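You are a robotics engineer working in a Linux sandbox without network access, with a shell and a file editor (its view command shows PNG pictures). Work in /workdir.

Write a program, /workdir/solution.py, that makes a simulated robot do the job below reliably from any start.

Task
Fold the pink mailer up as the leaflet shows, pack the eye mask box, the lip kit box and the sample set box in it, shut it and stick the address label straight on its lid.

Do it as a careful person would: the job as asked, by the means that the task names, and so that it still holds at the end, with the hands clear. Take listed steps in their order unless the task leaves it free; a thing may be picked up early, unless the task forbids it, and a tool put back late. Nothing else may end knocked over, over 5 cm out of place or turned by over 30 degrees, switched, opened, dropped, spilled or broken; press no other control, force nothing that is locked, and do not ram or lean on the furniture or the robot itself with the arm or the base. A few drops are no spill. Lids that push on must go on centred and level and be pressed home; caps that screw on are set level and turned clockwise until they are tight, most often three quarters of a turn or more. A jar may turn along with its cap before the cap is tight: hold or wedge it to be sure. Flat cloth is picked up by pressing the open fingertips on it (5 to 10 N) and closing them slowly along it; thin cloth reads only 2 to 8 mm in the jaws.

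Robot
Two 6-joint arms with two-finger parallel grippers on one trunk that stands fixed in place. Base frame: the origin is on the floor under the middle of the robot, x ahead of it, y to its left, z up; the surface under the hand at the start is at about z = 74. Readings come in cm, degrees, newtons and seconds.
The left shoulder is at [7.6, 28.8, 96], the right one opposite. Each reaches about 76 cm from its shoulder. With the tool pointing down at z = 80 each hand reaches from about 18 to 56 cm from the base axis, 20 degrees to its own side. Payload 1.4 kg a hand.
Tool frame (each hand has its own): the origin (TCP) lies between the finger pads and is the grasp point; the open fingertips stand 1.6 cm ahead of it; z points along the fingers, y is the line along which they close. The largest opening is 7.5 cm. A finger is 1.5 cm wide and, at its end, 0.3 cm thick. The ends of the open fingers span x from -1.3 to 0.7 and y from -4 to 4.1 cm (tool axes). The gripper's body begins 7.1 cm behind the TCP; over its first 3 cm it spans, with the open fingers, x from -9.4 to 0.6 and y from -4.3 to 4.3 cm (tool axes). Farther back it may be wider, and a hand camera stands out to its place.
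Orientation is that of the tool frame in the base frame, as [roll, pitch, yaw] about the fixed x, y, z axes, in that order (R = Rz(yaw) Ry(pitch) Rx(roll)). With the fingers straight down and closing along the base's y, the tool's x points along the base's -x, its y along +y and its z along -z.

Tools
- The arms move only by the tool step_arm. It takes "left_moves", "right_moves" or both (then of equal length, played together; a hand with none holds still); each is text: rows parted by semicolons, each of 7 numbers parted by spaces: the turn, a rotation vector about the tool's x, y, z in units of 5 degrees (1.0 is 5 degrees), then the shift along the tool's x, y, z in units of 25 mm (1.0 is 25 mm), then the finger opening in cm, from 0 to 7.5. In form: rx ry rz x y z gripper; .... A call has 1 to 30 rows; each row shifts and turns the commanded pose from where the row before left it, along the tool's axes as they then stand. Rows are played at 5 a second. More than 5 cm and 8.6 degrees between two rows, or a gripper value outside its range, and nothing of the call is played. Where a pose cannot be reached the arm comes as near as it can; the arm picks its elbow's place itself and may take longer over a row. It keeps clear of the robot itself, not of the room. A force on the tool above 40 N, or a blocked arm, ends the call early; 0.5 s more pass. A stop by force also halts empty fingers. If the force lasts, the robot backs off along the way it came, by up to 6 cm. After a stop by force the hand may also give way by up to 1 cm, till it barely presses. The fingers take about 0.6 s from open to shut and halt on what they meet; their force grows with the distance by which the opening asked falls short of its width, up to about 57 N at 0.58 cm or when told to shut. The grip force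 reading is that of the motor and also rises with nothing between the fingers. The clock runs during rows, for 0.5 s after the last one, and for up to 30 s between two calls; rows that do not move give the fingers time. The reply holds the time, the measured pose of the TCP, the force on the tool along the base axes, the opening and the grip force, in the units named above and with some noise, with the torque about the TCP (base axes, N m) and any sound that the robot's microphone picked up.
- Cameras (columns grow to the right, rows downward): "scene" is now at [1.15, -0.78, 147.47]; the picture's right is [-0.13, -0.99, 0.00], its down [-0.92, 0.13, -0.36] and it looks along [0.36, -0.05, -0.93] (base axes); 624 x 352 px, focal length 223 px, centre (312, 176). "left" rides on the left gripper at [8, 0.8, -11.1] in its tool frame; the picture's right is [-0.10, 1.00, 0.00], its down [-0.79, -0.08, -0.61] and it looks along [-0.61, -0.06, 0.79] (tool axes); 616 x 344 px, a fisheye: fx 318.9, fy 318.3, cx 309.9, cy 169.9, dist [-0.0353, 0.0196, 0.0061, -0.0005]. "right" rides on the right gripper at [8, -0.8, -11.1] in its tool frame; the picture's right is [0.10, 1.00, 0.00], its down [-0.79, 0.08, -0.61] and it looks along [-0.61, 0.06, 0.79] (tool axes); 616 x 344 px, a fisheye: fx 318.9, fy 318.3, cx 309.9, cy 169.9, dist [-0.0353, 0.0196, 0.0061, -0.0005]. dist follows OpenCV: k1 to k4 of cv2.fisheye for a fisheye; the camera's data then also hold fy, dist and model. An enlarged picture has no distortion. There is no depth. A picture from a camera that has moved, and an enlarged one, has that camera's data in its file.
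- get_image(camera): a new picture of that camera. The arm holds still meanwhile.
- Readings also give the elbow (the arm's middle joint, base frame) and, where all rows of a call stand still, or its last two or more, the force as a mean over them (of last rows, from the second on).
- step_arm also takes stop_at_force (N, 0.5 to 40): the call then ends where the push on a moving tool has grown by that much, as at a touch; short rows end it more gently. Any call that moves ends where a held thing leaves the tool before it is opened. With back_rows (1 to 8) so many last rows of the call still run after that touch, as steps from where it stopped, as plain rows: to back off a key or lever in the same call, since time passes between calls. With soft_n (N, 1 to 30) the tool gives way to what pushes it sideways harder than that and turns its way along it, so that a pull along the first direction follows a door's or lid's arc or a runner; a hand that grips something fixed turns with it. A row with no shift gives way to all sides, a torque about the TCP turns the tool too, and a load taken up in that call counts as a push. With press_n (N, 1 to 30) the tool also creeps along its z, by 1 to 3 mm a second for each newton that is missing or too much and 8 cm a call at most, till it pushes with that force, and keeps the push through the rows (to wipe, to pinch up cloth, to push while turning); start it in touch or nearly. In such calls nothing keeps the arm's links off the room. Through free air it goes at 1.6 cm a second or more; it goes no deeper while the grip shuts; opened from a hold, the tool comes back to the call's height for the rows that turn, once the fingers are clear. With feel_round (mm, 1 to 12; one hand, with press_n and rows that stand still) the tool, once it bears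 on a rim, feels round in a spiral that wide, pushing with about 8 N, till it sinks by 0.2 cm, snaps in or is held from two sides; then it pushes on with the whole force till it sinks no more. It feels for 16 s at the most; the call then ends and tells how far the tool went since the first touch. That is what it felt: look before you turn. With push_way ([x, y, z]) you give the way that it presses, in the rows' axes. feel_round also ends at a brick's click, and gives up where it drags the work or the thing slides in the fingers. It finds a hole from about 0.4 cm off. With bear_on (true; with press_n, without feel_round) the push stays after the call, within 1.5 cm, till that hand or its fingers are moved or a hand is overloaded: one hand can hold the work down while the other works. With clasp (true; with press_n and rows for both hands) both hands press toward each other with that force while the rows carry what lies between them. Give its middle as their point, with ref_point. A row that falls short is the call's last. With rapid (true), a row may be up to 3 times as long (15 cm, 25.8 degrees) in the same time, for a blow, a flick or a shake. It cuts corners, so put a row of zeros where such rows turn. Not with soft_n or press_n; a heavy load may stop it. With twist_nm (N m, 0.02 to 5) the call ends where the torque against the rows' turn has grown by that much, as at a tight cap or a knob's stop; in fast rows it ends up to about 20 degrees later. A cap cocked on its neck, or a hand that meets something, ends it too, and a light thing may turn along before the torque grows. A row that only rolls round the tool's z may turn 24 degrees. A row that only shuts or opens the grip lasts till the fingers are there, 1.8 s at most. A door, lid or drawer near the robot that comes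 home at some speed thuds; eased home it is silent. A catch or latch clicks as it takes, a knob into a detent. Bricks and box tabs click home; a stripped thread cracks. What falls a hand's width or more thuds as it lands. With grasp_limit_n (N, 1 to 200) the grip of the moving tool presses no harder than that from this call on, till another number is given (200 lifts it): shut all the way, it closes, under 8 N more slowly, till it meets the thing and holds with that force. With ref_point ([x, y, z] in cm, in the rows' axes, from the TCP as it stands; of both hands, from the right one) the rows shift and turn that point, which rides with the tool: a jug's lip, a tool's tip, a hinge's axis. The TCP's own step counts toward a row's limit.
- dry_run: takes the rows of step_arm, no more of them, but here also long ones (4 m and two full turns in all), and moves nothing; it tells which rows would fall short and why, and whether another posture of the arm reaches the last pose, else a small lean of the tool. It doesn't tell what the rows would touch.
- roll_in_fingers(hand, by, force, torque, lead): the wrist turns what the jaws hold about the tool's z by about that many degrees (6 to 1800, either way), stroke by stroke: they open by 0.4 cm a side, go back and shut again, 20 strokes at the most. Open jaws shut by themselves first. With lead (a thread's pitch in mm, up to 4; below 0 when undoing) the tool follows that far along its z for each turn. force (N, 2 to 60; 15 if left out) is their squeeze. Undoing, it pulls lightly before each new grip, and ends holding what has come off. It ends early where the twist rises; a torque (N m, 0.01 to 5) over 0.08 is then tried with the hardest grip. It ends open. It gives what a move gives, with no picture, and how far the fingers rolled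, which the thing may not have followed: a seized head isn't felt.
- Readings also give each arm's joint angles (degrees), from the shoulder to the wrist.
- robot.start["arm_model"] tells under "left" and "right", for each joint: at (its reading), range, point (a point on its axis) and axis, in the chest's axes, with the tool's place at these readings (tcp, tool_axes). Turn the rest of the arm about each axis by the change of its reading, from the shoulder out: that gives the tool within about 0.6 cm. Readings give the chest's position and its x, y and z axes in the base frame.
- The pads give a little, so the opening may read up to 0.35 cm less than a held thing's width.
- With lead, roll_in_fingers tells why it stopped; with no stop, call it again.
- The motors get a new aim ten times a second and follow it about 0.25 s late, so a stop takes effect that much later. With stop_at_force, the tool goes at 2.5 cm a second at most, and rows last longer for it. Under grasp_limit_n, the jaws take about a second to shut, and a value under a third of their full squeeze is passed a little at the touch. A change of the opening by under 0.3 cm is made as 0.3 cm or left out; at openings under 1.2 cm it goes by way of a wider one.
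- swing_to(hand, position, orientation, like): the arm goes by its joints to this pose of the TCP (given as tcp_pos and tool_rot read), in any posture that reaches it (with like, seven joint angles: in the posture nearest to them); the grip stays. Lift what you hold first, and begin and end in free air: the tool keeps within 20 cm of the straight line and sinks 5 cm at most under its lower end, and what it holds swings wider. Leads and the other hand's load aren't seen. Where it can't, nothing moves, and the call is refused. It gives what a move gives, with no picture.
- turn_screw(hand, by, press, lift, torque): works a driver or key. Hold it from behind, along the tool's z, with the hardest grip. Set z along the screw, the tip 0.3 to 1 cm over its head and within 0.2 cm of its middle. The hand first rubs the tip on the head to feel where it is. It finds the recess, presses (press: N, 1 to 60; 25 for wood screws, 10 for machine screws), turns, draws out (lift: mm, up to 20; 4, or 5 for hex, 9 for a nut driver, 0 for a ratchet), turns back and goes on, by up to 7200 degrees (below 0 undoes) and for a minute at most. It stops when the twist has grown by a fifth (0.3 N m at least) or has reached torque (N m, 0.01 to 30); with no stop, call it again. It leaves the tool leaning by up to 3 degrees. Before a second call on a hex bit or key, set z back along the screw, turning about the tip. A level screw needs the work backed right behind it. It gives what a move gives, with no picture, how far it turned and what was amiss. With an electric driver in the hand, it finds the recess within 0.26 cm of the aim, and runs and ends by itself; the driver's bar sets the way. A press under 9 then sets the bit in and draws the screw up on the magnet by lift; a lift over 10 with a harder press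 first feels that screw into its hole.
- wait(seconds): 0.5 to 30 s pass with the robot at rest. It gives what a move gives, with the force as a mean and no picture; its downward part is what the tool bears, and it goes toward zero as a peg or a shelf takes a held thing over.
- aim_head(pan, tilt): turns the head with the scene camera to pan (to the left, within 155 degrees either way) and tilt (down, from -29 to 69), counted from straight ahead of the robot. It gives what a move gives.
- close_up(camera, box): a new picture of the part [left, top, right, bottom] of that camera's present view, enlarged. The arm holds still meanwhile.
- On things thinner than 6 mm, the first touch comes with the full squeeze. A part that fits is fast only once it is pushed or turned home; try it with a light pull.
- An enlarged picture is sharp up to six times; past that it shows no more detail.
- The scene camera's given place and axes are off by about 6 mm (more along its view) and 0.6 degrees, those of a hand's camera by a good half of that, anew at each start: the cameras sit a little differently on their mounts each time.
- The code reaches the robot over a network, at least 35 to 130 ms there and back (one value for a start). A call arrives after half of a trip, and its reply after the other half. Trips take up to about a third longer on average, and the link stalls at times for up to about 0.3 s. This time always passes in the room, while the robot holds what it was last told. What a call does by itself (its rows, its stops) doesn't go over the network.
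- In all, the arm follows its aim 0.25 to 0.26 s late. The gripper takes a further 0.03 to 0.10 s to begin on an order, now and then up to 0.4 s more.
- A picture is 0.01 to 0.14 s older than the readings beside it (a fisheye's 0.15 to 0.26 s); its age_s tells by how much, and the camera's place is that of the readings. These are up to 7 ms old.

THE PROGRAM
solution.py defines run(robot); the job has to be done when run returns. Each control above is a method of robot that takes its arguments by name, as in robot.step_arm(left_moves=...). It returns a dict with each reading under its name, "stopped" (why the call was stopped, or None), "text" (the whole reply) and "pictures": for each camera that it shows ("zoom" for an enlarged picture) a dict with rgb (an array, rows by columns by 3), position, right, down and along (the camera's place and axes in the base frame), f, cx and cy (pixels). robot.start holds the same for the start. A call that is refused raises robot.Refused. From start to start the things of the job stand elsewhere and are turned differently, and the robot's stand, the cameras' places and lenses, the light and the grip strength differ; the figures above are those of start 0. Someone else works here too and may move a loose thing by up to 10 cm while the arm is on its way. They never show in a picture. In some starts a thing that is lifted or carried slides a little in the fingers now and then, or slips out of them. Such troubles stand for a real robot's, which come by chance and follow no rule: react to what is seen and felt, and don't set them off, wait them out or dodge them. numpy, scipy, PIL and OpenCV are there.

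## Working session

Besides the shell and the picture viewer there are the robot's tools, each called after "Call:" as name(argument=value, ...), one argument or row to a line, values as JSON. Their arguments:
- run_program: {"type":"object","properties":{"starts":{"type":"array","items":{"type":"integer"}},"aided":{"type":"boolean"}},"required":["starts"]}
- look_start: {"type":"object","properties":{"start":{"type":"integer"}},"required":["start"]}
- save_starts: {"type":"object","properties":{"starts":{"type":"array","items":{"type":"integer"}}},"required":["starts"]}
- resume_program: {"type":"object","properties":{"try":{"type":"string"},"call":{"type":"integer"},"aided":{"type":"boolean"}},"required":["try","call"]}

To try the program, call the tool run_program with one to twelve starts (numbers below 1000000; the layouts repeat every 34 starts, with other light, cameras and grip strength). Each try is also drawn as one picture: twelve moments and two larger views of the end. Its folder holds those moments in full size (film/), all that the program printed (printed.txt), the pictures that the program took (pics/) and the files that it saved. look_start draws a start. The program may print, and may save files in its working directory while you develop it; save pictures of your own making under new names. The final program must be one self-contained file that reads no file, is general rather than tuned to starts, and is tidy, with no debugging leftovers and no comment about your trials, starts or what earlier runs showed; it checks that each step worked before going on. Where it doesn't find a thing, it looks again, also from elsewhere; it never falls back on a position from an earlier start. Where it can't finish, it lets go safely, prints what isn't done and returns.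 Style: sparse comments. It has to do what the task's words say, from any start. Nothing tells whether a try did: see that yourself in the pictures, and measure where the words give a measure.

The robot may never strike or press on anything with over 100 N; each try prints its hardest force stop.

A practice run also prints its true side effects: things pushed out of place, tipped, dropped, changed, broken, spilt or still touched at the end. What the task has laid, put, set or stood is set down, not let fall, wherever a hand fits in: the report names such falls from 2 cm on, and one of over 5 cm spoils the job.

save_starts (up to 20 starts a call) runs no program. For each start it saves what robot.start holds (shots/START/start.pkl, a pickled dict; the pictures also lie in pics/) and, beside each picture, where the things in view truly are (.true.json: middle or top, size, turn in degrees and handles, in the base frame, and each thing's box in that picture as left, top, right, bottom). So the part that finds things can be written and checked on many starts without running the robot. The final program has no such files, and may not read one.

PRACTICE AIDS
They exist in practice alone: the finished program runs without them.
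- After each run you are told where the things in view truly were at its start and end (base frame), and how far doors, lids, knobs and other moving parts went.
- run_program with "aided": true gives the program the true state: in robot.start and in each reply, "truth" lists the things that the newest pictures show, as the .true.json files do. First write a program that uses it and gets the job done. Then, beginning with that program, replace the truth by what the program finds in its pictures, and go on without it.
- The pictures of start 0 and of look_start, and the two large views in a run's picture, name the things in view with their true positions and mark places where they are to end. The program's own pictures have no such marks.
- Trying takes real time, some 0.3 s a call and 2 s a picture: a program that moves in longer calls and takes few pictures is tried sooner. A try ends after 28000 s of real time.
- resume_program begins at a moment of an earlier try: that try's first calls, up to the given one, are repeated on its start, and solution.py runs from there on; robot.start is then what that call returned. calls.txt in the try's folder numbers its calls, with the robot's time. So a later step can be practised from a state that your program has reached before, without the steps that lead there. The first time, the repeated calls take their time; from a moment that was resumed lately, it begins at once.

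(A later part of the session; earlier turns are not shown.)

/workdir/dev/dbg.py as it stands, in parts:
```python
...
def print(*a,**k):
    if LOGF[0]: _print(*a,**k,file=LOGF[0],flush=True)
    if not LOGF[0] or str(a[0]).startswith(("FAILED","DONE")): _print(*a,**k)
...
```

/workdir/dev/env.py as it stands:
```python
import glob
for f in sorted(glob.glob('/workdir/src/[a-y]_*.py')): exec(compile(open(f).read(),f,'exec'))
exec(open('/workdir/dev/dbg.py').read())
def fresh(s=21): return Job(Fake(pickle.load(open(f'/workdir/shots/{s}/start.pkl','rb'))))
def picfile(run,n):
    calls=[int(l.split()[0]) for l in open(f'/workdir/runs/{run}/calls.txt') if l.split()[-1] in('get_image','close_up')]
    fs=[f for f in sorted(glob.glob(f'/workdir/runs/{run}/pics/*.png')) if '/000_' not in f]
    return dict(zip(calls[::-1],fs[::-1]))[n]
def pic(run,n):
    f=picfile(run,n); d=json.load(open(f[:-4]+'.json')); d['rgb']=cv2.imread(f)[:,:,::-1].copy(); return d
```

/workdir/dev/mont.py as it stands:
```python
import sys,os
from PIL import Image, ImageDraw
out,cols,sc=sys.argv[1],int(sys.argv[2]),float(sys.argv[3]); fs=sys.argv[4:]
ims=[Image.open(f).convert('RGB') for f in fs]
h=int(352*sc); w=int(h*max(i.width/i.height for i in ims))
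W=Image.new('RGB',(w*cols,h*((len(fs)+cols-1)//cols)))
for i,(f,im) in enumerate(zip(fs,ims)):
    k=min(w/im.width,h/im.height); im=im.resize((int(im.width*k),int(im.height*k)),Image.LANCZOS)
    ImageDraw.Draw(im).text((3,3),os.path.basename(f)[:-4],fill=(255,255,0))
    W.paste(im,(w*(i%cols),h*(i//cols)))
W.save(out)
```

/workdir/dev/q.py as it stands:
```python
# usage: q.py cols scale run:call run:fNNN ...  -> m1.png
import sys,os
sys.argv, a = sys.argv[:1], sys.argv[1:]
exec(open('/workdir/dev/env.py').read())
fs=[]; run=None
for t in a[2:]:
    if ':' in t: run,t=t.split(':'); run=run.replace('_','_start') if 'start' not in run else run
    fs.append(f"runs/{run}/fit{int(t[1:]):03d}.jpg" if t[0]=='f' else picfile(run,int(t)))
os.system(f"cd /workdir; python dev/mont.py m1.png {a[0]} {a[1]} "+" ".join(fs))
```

View /workdir/m1.png

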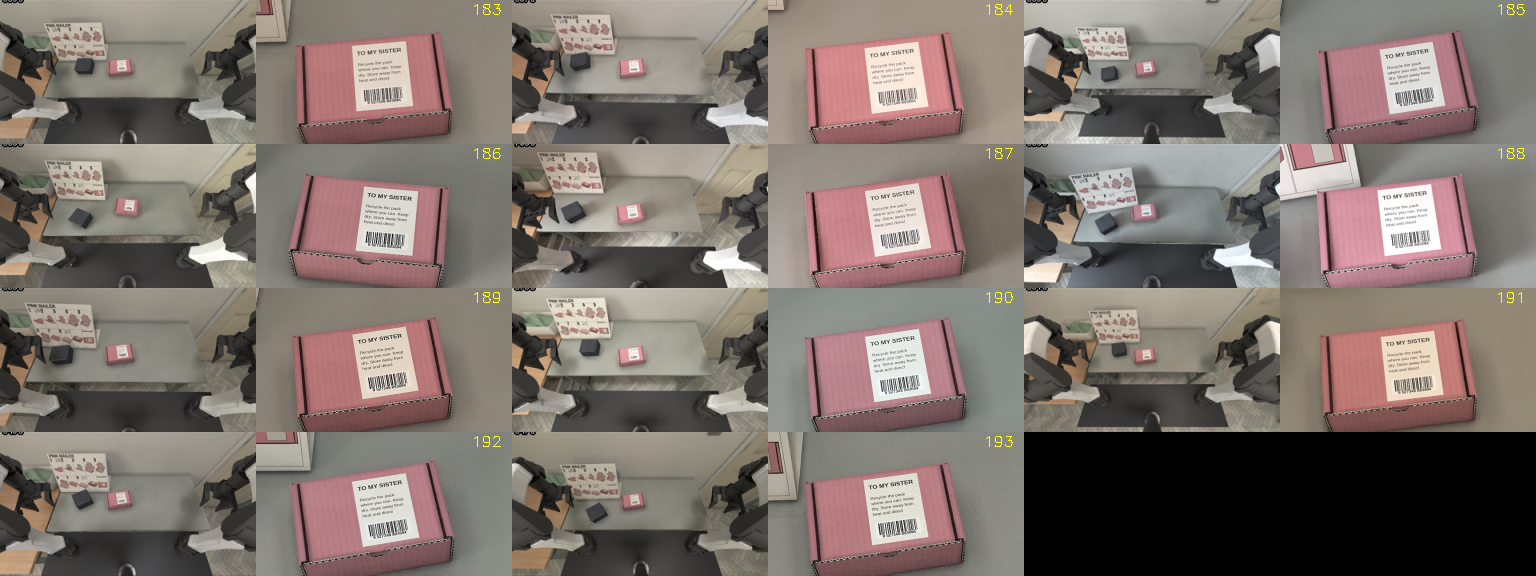

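Call:
run_program(
  starts=[194,195,196,197,198,199,200,201,203,204,205],
)

```text
start 194: the program ran to its end; ended at 633 s after 282 calls; force stops 0; side effects: none; picture: runs/134_start194/film.png
truly, at the start (base frame, cm): pink mailer middle [34.4, 8.7, 74.1], turned -120.0 degrees; eye mask box middle [35.3, -23.8, 74.8], turned 118.0 degrees; pink mailer inside top [34.8, 8.5, 74.3], turned -120.0 degrees; lip kit box middle [30.0, -38.0, 74.8], turned 23.0 degrees; sample set box middle [54.1, -21.3, 74.8], turned 42.0 degrees; address label middle [34.2, 49.8, 81.5], turned -67.0 degrees; pink mailer front wall middle [26.6, 13.1, 74.1], turned to 0.0 degrees (shut 90.0, open 0.0); pink mailer left front ear middle [32.4, 23.2, 74.1], turned to -0.0 degrees (shut 90.0, open 0.0); pink mailer left outer wall middle [40.6, 19.5, 74.1], turned to -0.0 degrees (shut 90.0, open 0.0); pink mailer back wall middle [42.3, 4.2, 74.1], turned to -0.0 degrees (shut 90.0, open 0.0); pink mailer right front ear middle [20.9, 3.0, 74.1], turned to -0.0 degrees (shut 90.0, open 0.0); pink mailer right outer wall middle [28.2, -2.2, 74.1], turned to -0.0 degrees (shut 90.0, open 0.0); pink mailer left wall top middle [42.3, 22.6, 74.1], turned to 0.0 degrees (shut 90.0, open 0.0); pink mailer left back ear middle [47.9, 14.4, 74.1], turned to 0.0 degrees (shut 90.0, open 0.0); pink mailer right wall top middle [26.5, -5.2, 74.1], turned to 0.0 degrees (shut 90.0, open 0.0); pink mailer left inner wall middle [44.0, 25.6, 74.1], turned to 0.0 degrees (shut 90.0, open 0.0)
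truly, at the end (base frame, cm): pink mailer middle [47.4, 0.4, 74.1], turned -98.0 degrees; address label middle [47.0, -1.7, 80.4], turned -98.0 degrees; label feeder middle [37.5, 51.2, 77.7], turned -67.0 degrees; mailer leaflet middle [61.0, 51.7, 87.3], turned -88.0 degrees; pink mailer right wall top middle [46.1, -8.5, 80.5], turned to 83.2 degrees (shut 90.0, open 0.0)
truly, parts that move: pink mailer front wall turns from 90 (shut) to 0 (open) degrees: 0 at the start, 0 to 89.5 on the way, 89.4 at the end; pink mailer left front ear turns from 90 (shut) to 0 (open) degrees: -0 at the start, -0 to 168.7 on the way, 90 at the end; pink mailer left outer wall turns from 90 (shut) to 0 (open) degrees: -0 at the start, -0 to 90.6 on the way, 89.6 at the end; pink mailer back wall turns from 90 (shut) to 0 (open) degrees: -0 at the start, -0.8 to 137.1 on the way, 90.9 at the end; pink mailer right front ear turns from 90 (shut) to 0 (open) degrees: -0 at the start, -0 to 172 on the way, 89.6 at the end; pink mailer right outer wall turns from 90 (shut) to 0 (open) degrees: -0 at the start, -2.1 to 90.4 on the way, 89.6 at the end; pink mailer left wall top turns from 90 (shut) to 0 (open) degrees: 0 at the start, 0 to 95.8 on the way, 82.7 at the end; pink mailer left back ear turns from 90 (shut) to 0 (open) degrees: 0 at the start, -0.7 to 168.6 on the way, 89.7 at the end
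The mailer is folded, packed, shut and labelled.

start 195: the program ran to its end; ended at 667 s after 297 calls; force stops 0; side effects: none; picture: runs/134_start195/film.png
truly, at the start (base frame, cm): pink mailer middle [37.6, 11.8, 74.1], turned -115.0 degrees; eye mask box middle [31.1, -30.2, 74.8], turned -85.0 degrees; pink mailer inside top [38.0, 11.6, 74.3], turned -115.0 degrees; lip kit box middle [62.5, -11.8, 74.8], turned -166.0 degrees; sample set box middle [42.3, -23.9, 74.8], turned -168.0 degrees; address label middle [31.8, 45.8, 81.5], turned -105.0 degrees; pink mailer right inner wall middle [29.5, -5.9, 74.1], turned to 0.0 degrees (shut 90.0, open 0.0); pink mailer front wall middle [29.4, 15.5, 74.1], turned to 0.0 degrees (shut 90.0, open 0.0); pink mailer left front ear middle [34.3, 26.0, 74.1], turned to -0.0 degrees (shut 90.0, open 0.0); pink mailer right wall top middle [30.9, -2.8, 74.1], turned to 0.0 degrees (shut 90.0, open 0.0); pink mailer left outer wall middle [42.8, 23.1, 74.1], turned to -0.0 degrees (shut 90.0, open 0.0); pink mailer left wall top middle [44.3, 26.3, 74.1], turned to 0.0 degrees (shut 90.0, open 0.0); pink mailer right outer wall middle [32.4, 0.4, 74.1], turned to -0.0 degrees (shut 90.0, open 0.0); pink mailer right back ear middle [40.9, -2.5, 74.1], turned to 0.0 degrees (shut 90.0, open 0.0); pink mailer left inner wall middle [45.7, 29.4, 74.1], turned to 0.0 degrees (shut 90.0, open 0.0); pink mailer back wall middle [45.9, 8.0, 74.1], turned to -0.0 degrees (shut 90.0, open 0.0)
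truly, at the end (base frame, cm): pink mailer middle [46.2, 0.0, 74.1], turned -99.0 degrees; address label middle [45.9, -1.5, 80.4], turned -99.0 degrees; label feeder middle [35.2, 44.9, 77.7], turned -105.0 degrees; pink mailer right wall top middle [44.7, -8.9, 80.5], turned to 82.3 degrees (shut 90.0, open 0.0)
truly, parts that move: pink mailer right inner wall turns from 90 (shut) to 0 (open) degrees: 0 at the start, 0 to 103.4 on the way, 97 at the end; pink mailer front wall turns from 90 (shut) to 0 (open) degrees: 0 at the start, 0 to 89.5 on the way, 89.4 at the end; pink mailer left front ear turns from 90 (shut) to 0 (open) degrees: -0 at the start, -0 to 155.8 on the way, 89.5 at the end; pink mailer right wall top turns from 90 (shut) to 0 (open) degrees: 0 at the start, 0 to 99 on the way, 82.3 at the end; pink mailer left outer wall turns from 90 (shut) to 0 (open) degrees: -0 at the start, -0 to 90.4 on the way, 89.6 at the end; pink mailer left wall top turns from 90 (shut) to 0 (open) degrees: 0 at the start, 0 to 99.5 on the way, 85.8 at the end; pink mailer right outer wall turns from 90 (shut) to 0 (open) degrees: -0 at the start, -4.7 to 90.4 on the way, 89.6 at the end; pink mailer right back ear turns from 90 (shut) to 0 (open) degrees: 0 at the start, -0.1 to 152.2 on the way, 89.5 at the end
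The mailer is folded, packed, shut and labelled.

start 196: the program ran to its end; ended at 632 s after 280 calls; force stops 0; side effects: none; picture: runs/134_start196/film.png
truly, at the start (base frame, cm): pink mailer middle [39.6, -3.4, 74.1], turned -104.0 degrees; eye mask box middle [54.1, -31.5, 74.8], turned 105.0 degrees; pink mailer inside top [40.0, -3.5, 74.3], turned -104.0 degrees; lip kit box middle [41.9, -44.3, 74.8], turned -42.0 degrees; sample set box middle [27.4, -35.2, 74.8], turned -44.0 degrees; address label middle [35.0, 40.5, 81.5], turned -58.0 degrees; label feeder middle [38.0, 42.4, 77.7], turned -58.0 degrees; mailer leaflet middle [61.0, 38.4, 87.3], turned -92.0 degrees; pink mailer left inner wall middle [44.3, 15.5, 74.1], turned to 0.0 degrees (shut 90.0, open 0.0); pink mailer left front ear middle [33.7, 10.1, 74.1], turned to -0.0 degrees (shut 90.0, open 0.0); pink mailer left wall top middle [43.5, 12.2, 74.1], turned to 0.0 degrees (shut 90.0, open 0.0); pink mailer left outer wall middle [42.6, 8.8, 74.1], turned to -0.0 degrees (shut 90.0, open 0.0); pink mailer right inner wall middle [34.8, -22.2, 74.1], turned to 0.0 degrees (shut 90.0, open 0.0)
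truly, at the end (base frame, cm): pink mailer middle [43.6, 6.4, 74.1], turned -80.0 degrees; address label middle [44.0, 4.6, 80.4], turned -79.0 degrees; label feeder middle [38.0, 42.4, 77.7], turned -58.0 degrees; pink mailer left wall top middle [42.0, 15.3, 80.5], turned to 83.6 degrees (shut 90.0, open 0.0); pink mailer left front ear middle [38.8, 14.7, 77.2], turned to 89.7 degrees (shut 90.0, open 0.0); pink mailer left outer wall middle [42.0, 15.6, 77.3], turned to 89.6 degrees (shut 90.0, open 0.0); pink mailer left inner wall middle [42.1, 14.9, 77.4], turned to 95.7 degrees (shut 90.0, open 0.0); mailer leaflet middle [61.0, 38.4, 87.3], turned -92.0 degrees; pink mailer left lid wing middle [42.4, 14.0, 77.9], turned to 103.1 degrees (shut 90.0, open 0.0)
truly, parts that move: pink mailer left inner wall turns from 90 (shut) to 0 (open) degrees: 0 at the start, 0 to 107.2 on the way, 95.7 at the end; pink mailer left front ear turns from 90 (shut) to 0 (open) degrees: -0 at the start, -0 to 165.2 on the way, 89.7 at the end; pink mailer left wall top turns from 90 (shut) to 0 (open) degrees: 0 at the start, 0 to 98.4 on the way, 83.6 at the end; pink mailer left outer wall turns from 90 (shut) to 0 (open) degrees: -0 at the start, -0 to 90.7 on the way, 89.6 at the end; pink mailer right inner wall turns from 90 (shut) to 0 (open) degrees: 0 at the start, -0.1 to 108.5 on the way, 98.6 at the end; pink mailer right front ear turns from 90 (shut) to 0 (open) degrees: -0 at the start, -0 to 172 on the way, 89.5 at the end; pink mailer right outer wall turns from 90 (shut) to 0 (open) degrees: -0 at the start, -3.2 to 90.4 on the way, 89.6 at the end; pink mailer front wall turns from 90 (shut) to 0 (open) degrees: 0 at the start, 0 to 90.5 on the way, 89.3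 at the end
The mailer is folded, packed, shut and labelled.

start 197: the program ran to its end; ended at 655 s after 288 calls; force stops 0; side effects: none; picture: runs/134_start197/film.png
truly, at the start (base frame, cm): pink mailer middle [38.1, 15.7, 74.1], turned -99.0 degrees; eye mask box middle [48.9, -7.0, 74.8], turned -161.0 degrees; pink mailer inside top [38.5, 15.7, 74.3], turned -99.0 degrees; lip kit box middle [31.9, -20.2, 74.8], turned -113.0 degrees; sample set box middle [61.5, -25.5, 74.8], turned 149.0 degrees; address label middle [37.4, 50.2, 81.5], turned -101.0 degrees; pink mailer front wall middle [29.1, 17.1, 74.1], turned to 0.0 degrees (shut 90.0, open 0.0); pink mailer right front ear middle [27.5, 5.6, 74.1], turned to -0.0 degrees (shut 90.0, open 0.0); pink mailer left front ear middle [31.0, 28.6, 74.1], turned to -0.0 degrees (shut 90.0, open 0.0); pink mailer right outer wall middle [36.2, 3.4, 74.1], turned to -0.0 degrees (shut 90.0, open 0.0); pink mailer left outer wall middle [40.0, 28.1, 74.1], turned to -0.0 degrees (shut 90.0, open 0.0); pink mailer right wall top middle [35.6, -0.1, 74.1], turned to 0.0 degrees (shut 90.0, open 0.0); pink mailer back wall middle [47.0, 14.4, 74.1], turned to -0.0 degrees (shut 90.0, open 0.0); pink mailer left wall top middle [40.5, 31.5, 74.1], turned to 0.0 degrees (shut 90.0, open 0.0); pink mailer right inner wall middle [35.1, -3.5, 74.1], turned to 0.0 degrees (shut 90.0, open 0.0); pink mailer right back ear middle [45.1, 2.9, 74.1], turned to 0.0 degrees (shut 90.0, open 0.0)
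truly, at the end (base frame, cm): pink mailer middle [46.2, 0.4, 74.1], turned -99.0 degrees; address label middle [45.7, -1.3, 80.4], turned -98.0 degrees; label feeder middle [40.9, 49.5, 77.7], turned -101.0 degrees; pink mailer right wall top middle [44.9, -8.5, 80.5], turned to 81.1 degrees (shut 90.0, open 0.0); pink mailer right front ear middle [41.6, -8.0, 77.2], turned to 89.6 degrees (shut 90.0, open 0.0)
truly, parts that move: pink mailer front wall turns from 90 (shut) to 0 (open) degrees: 0 at the start, 0 to 90 on the way, 89.4 at the end; pink mailer right front ear turns from 90 (shut) to 0 (open) degrees: -0 at the start, -0 to 172 on the way, 89.6 at the end; pink mailer left front ear turns from 90 (shut) to 0 (open) degrees: -0 at the start, -0 to 165.9 on the way, 89.8 at the end; pink mailer right outer wall turns from 90 (shut) to 0 (open) degrees: -0 at the start, -3.2 to 90.4 on the way, 89.6 at the end; pink mailer left outer wall turns from 90 (shut) to 0 (open) degrees: -0 at the start, -0 to 90.6 on the way, 89.7 at the end; pink mailer right wall top turns from 90 (shut) to 0 (open) degrees: 0 at the start, 0 to 98.5 on the way, 81.1 at the end; pink mailer back wall turns from 90 (shut) to 0 (open) degrees: -0 at the start, -0.4 to 137.8 on the way, 90.8 at the end; pink mailer left wall top turns from 90 (shut) to 0 (open) degrees: 0 at the start, 0 to 86.9 on the way, 80 at the end
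The mailer is folded, packed, shut and labelled.

start 198: the program ran to its end; ended at 673 s after 294 calls; force stops 0; side effects: none; picture: runs/134_start198/film.png
truly, at the start (base frame, cm): pink mailer middle [37.3, -2.6, 74.1], turned -146.0 degrees; eye mask box middle [25.1, -34.1, 74.8], turned 165.0 degrees; pink mailer inside top [37.5, -3.0, 74.3], turned -146.0 degrees; lip kit box middle [43.0, -38.0, 74.8], turned -53.0 degrees; sample set box middle [34.6, -33.6, 74.8], turned -89.0 degrees; address label middle [27.3, 39.9, 81.5], turned -120.0 degrees; pink mailer right front ear middle [22.6, -1.7, 74.1], turned to -0.0 degrees (shut 90.0, open 0.0); pink mailer right lid wing middle [38.5, -23.5, 74.1], turned to 0.0 degrees (shut 90.0, open 0.0); pink mailer front wall middle [32.2, 4.9, 74.1], turned to 0.0 degrees (shut 90.0, open 0.0); pink mailer right back ear middle [32.6, -16.5, 74.1], turned to 0.0 degrees (shut 90.0, open 0.0); pink mailer right outer wall middle [26.9, -9.6, 74.1], turned to -0.0 degrees (shut 90.0, open 0.0); pink mailer right wall top middle [24.0, -11.5, 74.1], turned to 0.0 degrees (shut 90.0, open 0.0); pink mailer lid middle [47.3, -17.5, 74.1], turned to -0.0 degrees (shut 90.0, open 0.0); pink mailer right inner wall middle [21.1, -13.5, 74.1], turned to 0.0 degrees (shut 90.0, open 0.0); pink mailer tuck flap middle [52.0, -24.6, 74.1], turned to -0.0 degrees (shut 90.0, open 0.0); pink mailer back wall middle [42.3, -10.2, 74.1], turned to -0.0 degrees (shut 90.0, open 0.0)
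truly, at the end (base frame, cm): pink mailer middle [42.1, -2.2, 74.1], turned -97.0 degrees; address label middle [41.9, -3.9, 80.4], turned -97.0 degrees; label feeder middle [30.4, 38.1, 77.7], turned -120.0 degrees; mailer leaflet middle [56.4, 40.4, 87.3], turned -85.0 degrees; pink mailer right wall top middle [41.0, -11.2, 80.5], turned to 81.9 degrees (shut 90.0, open 0.0); pink mailer right front ear middle [37.7, -10.8, 77.2], turned to 89.5 degrees (shut 90.0, open 0.0); pink mailer right outer wall middle [41.0, -11.5, 77.3], turned to 89.6 degrees (shut 90.0, open 0.0); pink mailer right inner wall middle [41.1, -10.8, 77.4], turned to 97.4 degrees (shut 90.0, open 0.0); pink mailer right lid wing middle [41.3, -9.8, 77.9], turned to 103.1 degrees (shut 90.0, open 0.0)
truly, parts that move: pink mailer right front ear turns from 90 (shut) to 0 (open) degrees: -0 at the start, -0 to 172 on the way, 89.5 at the end; pink mailer right lid wing turns from 90 (shut) to 0 (open) degrees: 0 at the start, -19.8 to 172 on the way, 103.1 at the end; pink mailer front wall turns from 90 (shut) to 0 (open) degrees: 0 at the start, 0 to 89.5 on the way, 89.4 at the end; pink mailer right back ear turns from 90 (shut) to 0 (open) degrees: 0 at the start, -0.1 to 146.8 on the way, 89.5 at the end; pink mailer right outer wall turns from 90 (shut) to 0 (open) degrees: -0 at the start, -3.2 to 90.4 on the way, 89.6 at the end; pink mailer right wall top turns from 90 (shut) to 0 (open) degrees: 0 at the start, 0 to 99.5 on the way, 81.9 at the end; pink mailer lid turns from 90 (shut) to 0 (open) degrees: -0 at the start, -1.4 to 91.5 on the way, 91.4 at the end; pink mailer right inner wall turns from 90 (shut) to 0 (open) degrees: 0 at the start, 0 to 103.9 on the way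, 97.4 at the end
The mailer is folded, packed, shut and labelled.

start 199: the program ran to its end; ended at 484 s after 246 calls; force stops 0; side effects: none; picture: runs/134_start199/film.png
truly, at the start (base frame, cm): pink mailer middle [28.2, 21.7, 74.1], turned -104.0 degrees; eye mask box middle [25.2, -15.1, 74.8], turned -15.0 degrees; pink mailer inside top [28.6, 21.6, 74.3], turned -104.0 degrees; lip kit box middle [52.2, -25.3, 74.8], turned 41.0 degrees; sample set box middle [41.1, -11.9, 74.8], turned -42.0 degrees; address label middle [28.1, 56.1, 81.5], turned -119.0 degrees; pink mailer right inner wall middle [23.4, 2.9, 74.1], turned to 0.0 degrees (shut 90.0, open 0.0); pink mailer left back ear middle [39.7, 30.7, 74.1], turned to 0.0 degrees (shut 90.0, open 0.0); pink mailer right wall top middle [24.3, 6.2, 74.1], turned to 0.0 degrees (shut 90.0, open 0.0); pink mailer left outer wall middle [31.3, 33.8, 74.1], turned to -0.0 degrees (shut 90.0, open 0.0); pink mailer back wall middle [37.0, 19.4, 74.1], turned to -0.0 degrees (shut 90.0, open 0.0); pink mailer right outer wall middle [25.1, 9.6, 74.1], turned to -0.0 degrees (shut 90.0, open 0.0); pink mailer left wall top middle [32.1, 37.2, 74.1], turned to 0.0 degrees (shut 90.0, open 0.0); pink mailer right back ear middle [34.0, 8.2, 74.1], turned to 0.0 degrees (shut 90.0, open 0.0); pink mailer left lid wing middle [48.2, 27.5, 74.1], turned to 0.0 degrees (shut 90.0, open 0.0); pink mailer left inner wall middle [33.0, 40.5, 74.1], turned to 0.0 degrees (shut 90.0, open 0.0)
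truly, at the end (base frame, cm): pink mailer middle [47.2, -1.4, 74.1], turned -103.0 degrees; eye mask box middle [43.9, -32.8, 74.8], turned -2.0 degrees; pink mailer inside top [47.6, -1.5, 74.3], turned -103.0 degrees; lip kit box middle [32.7, -32.1, 74.8], turned -1.0 degrees; sample set box middle [54.6, -32.8, 74.8], turned -2.0 degrees; address label middle [28.1, 56.1, 81.5], turned -119.0 degrees; label feeder middle [31.2, 54.3, 77.7], turned -119.0 degrees; mailer leaflet middle [55.6, 55.8, 87.3], turned -93.0 degrees; pink mailer right inner wall middle [42.8, -20.3, 74.2], turned to -0.0 degrees (shut 90.0, open 0.0); pink mailer right wall top middle [43.6, -17.0, 74.2], turned to 0.1 degrees (shut 90.0, open 0.0); pink mailer left front ear middle [42.3, 11.6, 76.6], turned to 1.1 degrees (shut 90.0, open 0.0); pink mailer right front ear middle [39.6, -8.6, 78.1], turned to 95.3 degrees (shut 90.0, open 0.0)
truly, parts that move: pink mailer right inner wall turns from 90 (shut) to 0 (open) degrees: 0 at the start, 0 to 0 on the way, -0 at the end; pink mailer left back ear turns from 90 (shut) to 0 (open) degrees: 0 at the start, -1.1 to 0 on the way, -1 at the end; pink mailer right wall top turns from 90 (shut) to 0 (open) degrees: 0 at the start, 0 to 0.1 on the way, 0.1 at the end; pink mailer left outer wall turns from 90 (shut) to 0 (open) degrees: -0 at the start, -0 to 1.2 on the way, 0 at the end; pink mailer back wall turns from 90 (shut) to 0 (open) degrees: -0 at the start, -1 to 138.5 on the way, 72.3 at the end; pink mailer right outer wall turns from 90 (shut) to 0 (open) degrees: -0 at the start, -0.3 to 2 on the way, 0 at the end; pink mailer left wall top turns from 90 (shut) to 0 (open) degrees: 0 at the start, 0 to 0.4 on the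 way, 0.3 at the end; pink mailer right back ear turns from 90 (shut) to 0 (open) degrees: 0 at the start, -2.9 to 156.3 on the way, 82.8 at the end
Stopped: the back wall could not be set upright. Not done: fold the mailer, pack the boxes, shut the lid, stick on the label.

start 200: the program ran to its end; ended at 660 s after 281 calls; force stops 0; side effects: none; picture: runs/134_start200/film.png
truly, at the start (base frame, cm): pink mailer middle [39.9, 2.8, 74.1], turned -101.0 degrees; eye mask box middle [63.2, -18.2, 74.8], turned 13.0 degrees; pink mailer inside top [40.3, 2.7, 74.3], turned -101.0 degrees; lip kit box middle [62.4, -37.7, 74.8], turned 35.0 degrees; sample set box middle [52.5, -30.5, 74.8], turned -93.0 degrees; address label middle [48.7, 35.8, 81.5], turned -64.0 degrees; pink mailer front wall middle [31.0, 4.5, 74.1], turned to 0.0 degrees (shut 90.0, open 0.0); pink mailer left front ear middle [33.4, 15.9, 74.1], turned to -0.0 degrees (shut 90.0, open 0.0); pink mailer right front ear middle [28.9, -6.9, 74.1], turned to -0.0 degrees (shut 90.0, open 0.0); pink mailer left outer wall middle [42.3, 15.0, 74.1], turned to -0.0 degrees (shut 90.0, open 0.0); pink mailer left wall top middle [43.0, 18.4, 74.1], turned to 0.0 degrees (shut 90.0, open 0.0); pink mailer right outer wall middle [37.4, -9.5, 74.1], turned to -0.0 degrees (shut 90.0, open 0.0); pink mailer left inner wall middle [43.7, 21.8, 74.1], turned to 0.0 degrees (shut 90.0, open 0.0); pink mailer right wall top middle [36.8, -12.9, 74.1], turned to 0.0 degrees (shut 90.0, open 0.0); pink mailer back wall middle [48.8, 1.0, 74.1], turned to -0.0 degrees (shut 90.0, open 0.0); pink mailer left back ear middle [50.9, 12.4, 74.1], turned to 0.0 degrees (shut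 90.0, open 0.0)
truly, at the end (base frame, cm): pink mailer middle [43.2, 6.9, 74.1], turned -80.0 degrees; address label middle [43.8, 5.2, 80.4], turned -80.0 degrees; label feeder middle [51.9, 37.4, 77.7], turned -64.0 degrees; pink mailer left wall top middle [41.6, 15.8, 80.5], turned to 82.6 degrees (shut 90.0, open 0.0); pink mailer left front ear middle [38.3, 15.2, 77.2], turned to 89.5 degrees (shut 90.0, open 0.0); pink mailer left outer wall middle [41.5, 16.1, 77.3], turned to 89.6 degrees (shut 90.0, open 0.0); pink mailer left inner wall middle [41.7, 15.4, 77.4], turned to 96.7 degrees (shut 90.0, open 0.0); pink mailer left lid wing middle [41.9, 14.5, 77.9], turned to 103.1 degrees (shut 90.0, open 0.0)
truly, parts that move: pink mailer front wall turns from 90 (shut) to 0 (open) degrees: 0 at the start, 0 to 89.5 on the way, 89.3 at the end; pink mailer left front ear turns from 90 (shut) to 0 (open) degrees: -0 at the start, -0 to 154.3 on the way, 89.5 at the end; pink mailer right front ear turns from 90 (shut) to 0 (open) degrees: -0 at the start, -0 to 172 on the way, 89.5 at the end; pink mailer left outer wall turns from 90 (shut) to 0 (open) degrees: -0 at the start, -0 to 90.4 on the way, 89.6 at the end; pink mailer left wall top turns from 90 (shut) to 0 (open) degrees: 0 at the start, 0 to 99.2 on the way, 82.6 at the end; pink mailer right outer wall turns from 90 (shut) to 0 (open) degrees: -0 at the start, -3.1 to 90.4 on the way, 89.6 at the end; pink mailer left inner wall turns from 90 (shut) to 0 (open) degrees: 0 at the start, 0 to 107.6 on the way, 96.7 at the end; pink mailer right wall top turns from 90 (shut) to 0 (open) degrees: 0 at the start, 0 to 99.3 on the way, 81.6 at the end
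The mailer is folded, packed, shut and labelled.

start 201: the program ran to its end; ended at 685 s after 302 calls; force stops 0; side effects: none; picture: runs/134_start201/film.png
truly, at the start (base frame, cm): pink mailer middle [32.4, -7.0, 74.1], turned -84.0 degrees; eye mask box middle [27.3, -35.6, 74.8], turned -41.0 degrees; pink mailer inside top [32.8, -6.9, 74.3], turned -84.0 degrees; lip kit box middle [55.2, -40.9, 74.8], turned -113.0 degrees; sample set box middle [58.7, -26.2, 74.8], turned 40.0 degrees; address label middle [28.3, 40.9, 81.5], turned -98.0 degrees; pink mailer left front ear middle [22.4, 3.7, 74.1], turned to -0.0 degrees (shut 90.0, open 0.0); pink mailer right inner wall middle [34.4, -26.3, 74.1], turned to 0.0 degrees (shut 90.0, open 0.0); pink mailer left outer wall middle [31.2, 5.5, 74.1], turned to -0.0 degrees (shut 90.0, open 0.0); pink mailer right wall top middle [34.0, -22.9, 74.1], turned to 0.0 degrees (shut 90.0, open 0.0); pink mailer front wall middle [23.5, -7.9, 74.1], turned to 0.0 degrees (shut 90.0, open 0.0); pink mailer left wall top middle [30.8, 9.0, 74.1], turned to 0.0 degrees (shut 90.0, open 0.0); pink mailer right outer wall middle [33.7, -19.4, 74.1], turned to -0.0 degrees (shut 90.0, open 0.0); pink mailer right front ear middle [24.7, -19.4, 74.1], turned to -0.0 degrees (shut 90.0, open 0.0); pink mailer left inner wall middle [30.5, 12.4, 74.1], turned to 0.0 degrees (shut 90.0, open 0.0); pink mailer left back ear middle [40.2, 5.5, 74.1], turned to 0.0 degrees (shut 90.0, open 0.0)
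truly, at the end (base frame, cm): pink mailer middle [41.7, -2.0, 74.1], turned -96.0 degrees; address label middle [41.3, -4.1, 80.4], turned -94.0 degrees; label feeder middle [31.8, 40.4, 77.7], turned -98.0 degrees; mailer leaflet middle [55.4, 40.0, 87.3], turned -93.0 degrees; pink mailer right wall top middle [40.8, -11.0, 80.5], turned to 81.2 degrees (shut 90.0, open 0.0); pink mailer right outer wall middle [40.8, -11.3, 77.3], turned to 89.6 degrees (shut 90.0, open 0.0); pink mailer right inner wall middle [40.8, -10.6, 77.5], turned to 98.0 degrees (shut 90.0, open 0.0); pink mailer right lid wing middle [41.0, -9.7, 77.9], turned to 103.0 degrees (shut 90.0, open 0.0)
truly, parts that move: pink mailer left front ear turns from 90 (shut) to 0 (open) degrees: -0 at the start, -0 to 165.9 on the way, 89.8 at the end; pink mailer right inner wall turns from 90 (shut) to 0 (open) degrees: 0 at the start, 0 to 106.6 on the way, 98 at the end; pink mailer left outer wall turns from 90 (shut) to 0 (open) degrees: -0 at the start, -0 to 90.5 on the way, 89.6 at the end; pink mailer right wall top turns from 90 (shut) to 0 (open) degrees: 0 at the start, 0 to 98.7 on the way, 81.2 at the end; pink mailer front wall turns from 90 (shut) to 0 (open) degrees: 0 at the start, 0 to 89.5 on the way, 89.4 at the end; pink mailer left wall top turns from 90 (shut) to 0 (open) degrees: 0 at the start, 0 to 98.8 on the way, 85 at the end; pink mailer right outer wall turns from 90 (shut) to 0 (open) degrees: -0 at the start, -5.5 to 90.4 on the way, 89.6 at the end; pink mailer right front ear turns from 90 (shut) to 0 (open) degrees: -0 at the start, -0 to 172 on the way, 89.8 at the end
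The mailer is folded, packed, shut and labelled.

start 203: the program ran to its end; ended at 677 s after 284 calls; force stops 0; side effects: none; picture: runs/134_start203/film.png
truly, at the start (base frame, cm): pink mailer middle [36.3, 11.3, 74.1], turned -106.0 degrees; eye mask box middle [59.8, -13.4, 74.8], turned -96.0 degrees; pink mailer inside top [36.7, 11.2, 74.3], turned -106.0 degrees; lip kit box middle [27.4, -38.9, 74.8], turned -107.0 degrees; sample set box middle [32.1, -27.4, 74.8], turned 175.0 degrees; address label middle [29.3, 39.5, 81.5], turned -58.0 degrees; pink mailer front wall middle [27.7, 13.9, 74.1], turned to 0.0 degrees (shut 90.0, open 0.0); pink mailer right front ear middle [24.5, 2.7, 74.1], turned to -0.0 degrees (shut 90.0, open 0.0); pink mailer right outer wall middle [32.8, -0.7, 74.1], turned to -0.0 degrees (shut 90.0, open 0.0); pink mailer back wall middle [45.0, 8.8, 74.1], turned to -0.0 degrees (shut 90.0, open 0.0); pink mailer right wall top middle [31.8, -4.0, 74.1], turned to 0.0 degrees (shut 90.0, open 0.0); pink mailer left front ear middle [31.0, 25.0, 74.1], turned to -0.0 degrees (shut 90.0, open 0.0); pink mailer left outer wall middle [39.8, 23.3, 74.1], turned to -0.0 degrees (shut 90.0, open 0.0); pink mailer right back ear middle [41.6, -2.3, 74.1], turned to 0.0 degrees (shut 90.0, open 0.0); pink mailer right inner wall middle [30.9, -7.3, 74.1], turned to 0.0 degrees (shut 90.0, open 0.0); pink mailer left wall top middle [40.8, 26.7, 74.1], turned to 0.0 degrees (shut 90.0, open 0.0)
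truly, at the end (base frame, cm): pink mailer middle [43.1, 7.1, 74.1], turned -80.0 degrees; address label middle [43.5, 5.0, 80.4], turned -80.0 degrees; label feeder middle [32.3, 41.3, 77.7], turned -58.0 degrees; pink mailer left wall top middle [41.6, 16.0, 80.5], turned to 82.1 degrees (shut 90.0, open 0.0); pink mailer left front ear middle [38.3, 15.5, 77.2], turned to 89.5 degrees (shut 90.0, open 0.0); mailer leaflet middle [58.9, 45.2, 87.3], turned -95.0 degrees; pink mailer left outer wall middle [41.5, 16.3, 77.3], turned to 89.6 degrees (shut 90.0, open 0.0); pink mailer left inner wall middle [41.7, 15.6, 77.4], turned to 97.2 degrees (shut 90.0, open 0.0); pink mailer left lid wing middle [41.9, 14.7, 77.9], turned to 103.1 degrees (shut 90.0, open 0.0)
truly, parts that move: pink mailer front wall turns from 90 (shut) to 0 (open) degrees: 0 at the start, 0 to 89.5 on the way, 89.4 at the end; pink mailer right front ear turns from 90 (shut) to 0 (open) degrees: -0 at the start, -0 to 172 on the way, 89.5 at the end; pink mailer right outer wall turns from 90 (shut) to 0 (open) degrees: -0 at the start, -0.7 to 90.4 on the way, 89.6 at the end; pink mailer back wall turns from 90 (shut) to 0 (open) degrees: -0 at the start, -1.1 to 137.6 on the way, 90.8 at the end; pink mailer right wall top turns from 90 (shut) to 0 (open) degrees: 0 at the start, 0 to 98.9 on the way, 80.5 at the end; pink mailer left front ear turns from 90 (shut) to 0 (open) degrees: -0 at the start, -0 to 163.5 on the way, 89.5 at the end; pink mailer left outer wall turns from 90 (shut) to 0 (open) degrees: -0 at the start, -0 to 90.4 on the way, 89.6 at the end; pink mailer right back ear turns from 90 (shut) to 0 (open) degrees: 0 at the start, -1.1 to 156.2 on the way, 89.5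 at the end
The mailer is folded, packed, shut and labelled.

start 204: the program ran to its end; ended at 705 s after 331 calls; force stops 0; side effects: none; picture: runs/134_start204/film.png
truly, at the start (base frame, cm): pink mailer middle [30.8, 7.3, 74.1], turned -103.0 degrees; eye mask box middle [32.4, -26.6, 74.8], turned 145.0 degrees; pink mailer inside top [31.2, 7.2, 74.3], turned -103.0 degrees; lip kit box middle [26.0, -43.5, 74.8], turned -168.0 degrees; sample set box middle [51.3, -22.8, 74.8], turned -83.0 degrees; address label middle [21.4, 38.8, 81.5], turned -83.0 degrees; pink mailer front wall middle [22.0, 9.2, 74.1], turned to 0.0 degrees (shut 90.0, open 0.0); pink mailer right front ear middle [19.6, -2.1, 74.1], turned to -0.0 degrees (shut 90.0, open 0.0); pink mailer right outer wall middle [28.1, -4.9, 74.1], turned to -0.0 degrees (shut 90.0, open 0.0); pink mailer left front ear middle [24.7, 20.6, 74.1], turned to -0.0 degrees (shut 90.0, open 0.0); pink mailer back wall middle [39.7, 5.3, 74.1], turned to -0.0 degrees (shut 90.0, open 0.0); pink mailer left outer wall middle [33.5, 19.5, 74.1], turned to -0.0 degrees (shut 90.0, open 0.0); pink mailer right wall top middle [27.4, -8.3, 74.1], turned to 0.0 degrees (shut 90.0, open 0.0); pink mailer right back ear middle [37.0, -6.0, 74.1], turned to 0.0 degrees (shut 90.0, open 0.0); pink mailer left wall top middle [34.3, 22.9, 74.1], turned to 0.0 degrees (shut 90.0, open 0.0); pink mailer left back ear middle [42.1, 16.7, 74.1], turned to 0.0 degrees (shut 90.0, open 0.0)
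truly, at the end (base frame, cm): pink mailer middle [45.8, -0.3, 74.1], turned -98.0 degrees; address label middle [45.2, -2.7, 80.4], turned -97.0 degrees; label feeder middle [25.0, 38.3, 77.7], turned -85.0 degrees; mailer leaflet middle [58.4, 41.2, 87.3], turned -90.0 degrees; pink mailer right wall top middle [44.5, -9.3, 80.5], turned to 81.7 degrees (shut 90.0, open 0.0); pink mailer right front ear middle [41.3, -8.8, 77.2], turned to 89.6 degrees (shut 90.0, open 0.0)
truly, parts that move: pink mailer front wall turns from 90 (shut) to 0 (open) degrees: 0 at the start, 0 to 89.5 on the way, 89.4 at the end; pink mailer right front ear turns from 90 (shut) to 0 (open) degrees: -0 at the start, -0 to 172 on the way, 89.6 at the end; pink mailer right outer wall turns from 90 (shut) to 0 (open) degrees: -0 at the start, -0.1 to 90.4 on the way, 89.6 at the end; pink mailer left front ear turns from 90 (shut) to 0 (open) degrees: -0 at the start, -0 to 167.2 on the way, 89.9 at the end; pink mailer back wall turns from 90 (shut) to 0 (open) degrees: -0 at the start, -0.8 to 136.7 on the way, 91 at the end; pink mailer left outer wall turns from 90 (shut) to 0 (open) degrees: -0 at the start, -0 to 90.5 on the way, 89.6 at the end; pink mailer right wall top turns from 90 (shut) to 0 (open) degrees: 0 at the start, -0.1 to 99.4 on the way, 81.7 at the end; pink mailer right back ear turns from 90 (shut) to 0 (open) degrees: 0 at the start, -1.2 to 147 on the way, 89.5 at the end
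The mailer is folded, packed, shut and labelled.

start 205: the program ran to its end; ended at 757 s after 358 calls; force stops 0; side effects: none; picture: runs/134_start205/film.png
truly, at the start (base frame, cm): pink mailer middle [44.4, 11.6, 74.1], turned -94.0 degrees; eye mask box middle [35.6, -21.2, 74.8], turned -5.0 degrees; pink mailer inside top [44.8, 11.5, 74.3], turned -94.0 degrees; lip kit box middle [52.6, -33.5, 74.8], turned 164.0 degrees; sample set box middle [53.6, -12.2, 74.8], turned -136.0 degrees; address label middle [38.1, 45.4, 81.5], turned -112.0 degrees; pink mailer front wall middle [35.4, 12.3, 74.1], turned to 0.0 degrees (shut 90.0, open 0.0); pink mailer left front ear middle [36.4, 23.8, 74.1], turned to -0.0 degrees (shut 90.0, open 0.0); pink mailer right front ear middle [34.7, 0.7, 74.1], turned to -0.0 degrees (shut 90.0, open 0.0); pink mailer left outer wall middle [45.4, 24.0, 74.1], turned to -0.0 degrees (shut 90.0, open 0.0); pink mailer right outer wall middle [43.5, -0.9, 74.1], turned to -0.0 degrees (shut 90.0, open 0.0); pink mailer right inner wall middle [42.9, -7.8, 74.1], turned to 0.0 degrees (shut 90.0, open 0.0); pink mailer left wall top middle [45.7, 27.5, 74.1], turned to 0.0 degrees (shut 90.0, open 0.0); pink mailer right wall top middle [43.2, -4.4, 74.1], turned to 0.0 degrees (shut 90.0, open 0.0); pink mailer back wall middle [53.5, 10.9, 74.1], turned to -0.0 degrees (shut 90.0, open 0.0); pink mailer left inner wall middle [45.9, 30.9, 74.1], turned to 0.0 degrees (shut 90.0, open 0.0)
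truly, at the end (base frame, cm): pink mailer middle [46.2, 0.0, 74.1], turned -99.0 degrees; address label middle [45.9, -2.0, 80.4], turned -98.0 degrees; label feeder middle [41.4, 44.0, 77.7], turned -112.0 degrees; mailer leaflet middle [62.6, 51.8, 87.3], turned -88.0 degrees; pink mailer right wall top middle [44.7, -8.9, 80.5], turned to 81.3 degrees (shut 90.0, open 0.0)
truly, parts that move: pink mailer front wall turns from 90 (shut) to 0 (open) degrees: 0 at the start, 0 to 89.5 on the way, 89.4 at the end; pink mailer left front ear turns from 90 (shut) to 0 (open) degrees: -0 at the start, -0 to 169.7 on the way, 90 at the end; pink mailer right front ear turns from 90 (shut) to 0 (open) degrees: -0 at the start, -0 to 172 on the way, 89.6 at the end; pink mailer left outer wall turns from 90 (shut) to 0 (open) degrees: -0 at the start, -0 to 123 on the way, 89.7 at the end; pink mailer right outer wall turns from 90 (shut) to 0 (open) degrees: -0 at the start, -0.7 to 90.4 on the way, 89.6 at the end; pink mailer right inner wall turns from 90 (shut) to 0 (open) degrees: 0 at the start, 0 to 108.6 on the way, 98 at the end; pink mailer left wall top turns from 90 (shut) to 0 (open) degrees: 0 at the start, 0 to 89.5 on the way, 80.2 at the end; pink mailer right wall top turns from 90 (shut) to 0 (open) degrees: 0 at the start, -0.1 to 98.9 on the way, 81.3 at the end
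The mailer is folded, packed, shut and labelled.
```

```bash
cd /workdir && awk '{printf "%s %s %s;", $1, $2, substr($4,1,5)}' runs/134_start199/calls.txt | cut -d';' -f84-250 | sed 's/step_/m/g; s/close/C/g'; echo; python - <<'E'
import cv2,glob
print([f.split('/')[-1][:-4] for f in sorted(glob.glob('/workdir/runs/134_start199/pics/*.png'))][-50:])
E
```

```text
84 207.1 C;85 209.2 m;86 212.8 m;87 215.9 m;88 226.5 wait;89 229.5 m;90 231.7 m;91 235.2 m;92 236.8 wait;93 240.0 m;94 242.8 m;95 242.9 C;96 247.5 m;97 249.4 m;98 251.2 m;99 252.2 m;100 254.0 m;101 254.1 C;102 256.1 m;103 257.1 m;104 257.9 m;105 259.1 m;106 261.7 m;107 263.1 m;108 268.0 m;109 269.9 m;110 270.0 C;111 271.8 m;112 271.9 C;113 274.5 m;114 274.6 C;115 276.4 m;116 278.2 m;117 278.3 C;118 280.2 m;119 281.1 m;120 281.9 m;121 283.2 m;122 285.8 m;123 287.2 m;124 287.4 C;125 289.1 m;126 289.2 C;127 290.9 m;128 291.0 C;129 292.7 m;130 292.8 C;131 294.5 m;132 296.4 m;133 296.5 C;134 298.4 m;135 299.7 m;136 300.6 m;137 301.4 m;138 302.6 m;139 305.2 m;140 306.6 m;141 310.2 m;142 312.0 m;143 312.1 C;144 313.9 m;145 315.8 m;146 320.2 m;147 320.4 C;148 322.4 m;149 325.9 m;150 326.0 C;151 326.3 C;152 332.8 m;153 334.6 m;154 336.9 m;155 337.9 m;156 340.4 m;157 340.5 C;158 341.0 C;159 343.2 m;160 347.3 m;161 348.1 m;162 349.0 m;163 350.2 m;164 352.9 m;165 354.3 m;166 357.1 m;167 358.5 m;168 358.6 C;169 360.0 m;170 360.1 C;171 361.5 m;172 361.6 C;173 363.4 m;174 365.3 m;175 365.4 C;176 367.2 m;177 368.4 m;178 369.2 m;179 370.5 m;180 373.4 m;181 374.9 m;182 374.9 C;183 376.7 m;184 376.8 C;185 378.6 m;186 380.4 m;187 384.9 m;188 385.0 C;189 387.0 m;190 390.5 m;191 390.6 C;192 390.9 C;193 397.2 m;194 399.0 m;195 401.4 m;196 402.4 m;197 404.9 m;198 405.0 C;199 405.5 C;200 407.7 m;201 411.7 m;202 413.1 m;203 413.9 m;204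 414.7 m;205 415.9 m;206 418.5 m;207 420.1 m;208 422.0 m;209 422.1 C;210 424.0 m;211 425.9 m;212 427.7 m;213 428.7 m;214 430.6 m;215 430.6 C;216 432.6 m;217 433.9 m;218 434.6 m;219 435.5 m;220 436.7 m;221 440.8 m;222 442.1 m;223 442.1 C;224 443.9 m;225 445.8 m;226 450.3 m;227 450.4 C;228 452.4 m;229 455.9 m;230 455.9 C;231 456.2 C;232 462.5 m;233 464.4 m;234 466.6 m;235 467.6 m;236 470.2 m;237 470.3 C;238 470.6 C;239 472.8 m;240 474.5 m;241 475.5 m;242 477.4 m;243 478.2 swing;244 482.6 m;245 483.4 swing;246 484.2 m;

['025_left', '028_left', '030_left', '033_zoom', '036_right', '047_right', '058_right', '069_zoom', '073_zoom', '074_right', '075_zoom', '089_zoom', '099_zoom', '109_zoom', '123_zoom', '130_zoom', '140_zoom', '142_zoom', '144_zoom', '147_zoom', '155_zoom', '157_zoom', '159_zoom', '161_zoom', '164_zoom', '175_zoom', '180_zoom', '183_zoom', '184_zoom', '191_zoom', '192_zoom', '203_zoom', '205_zoom', '207_zoom', '210_zoom', '218_zoom', '220_zoom', '224_zoom', '227_zoom', '228_zoom', '235_zoom', '236_zoom', '247_zoom', '253_zoom', '262_zoom', '266_zoom', '269_zoom', '270_zoom', '277_zoom', '278_zoom']
```

```bash
cd /workdir && python dev/q.py 4 0.68 134_199:84 95 101 110 114 117 124 130 143 147 157 168 172 184 223 237
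```

```text
(no output)
```

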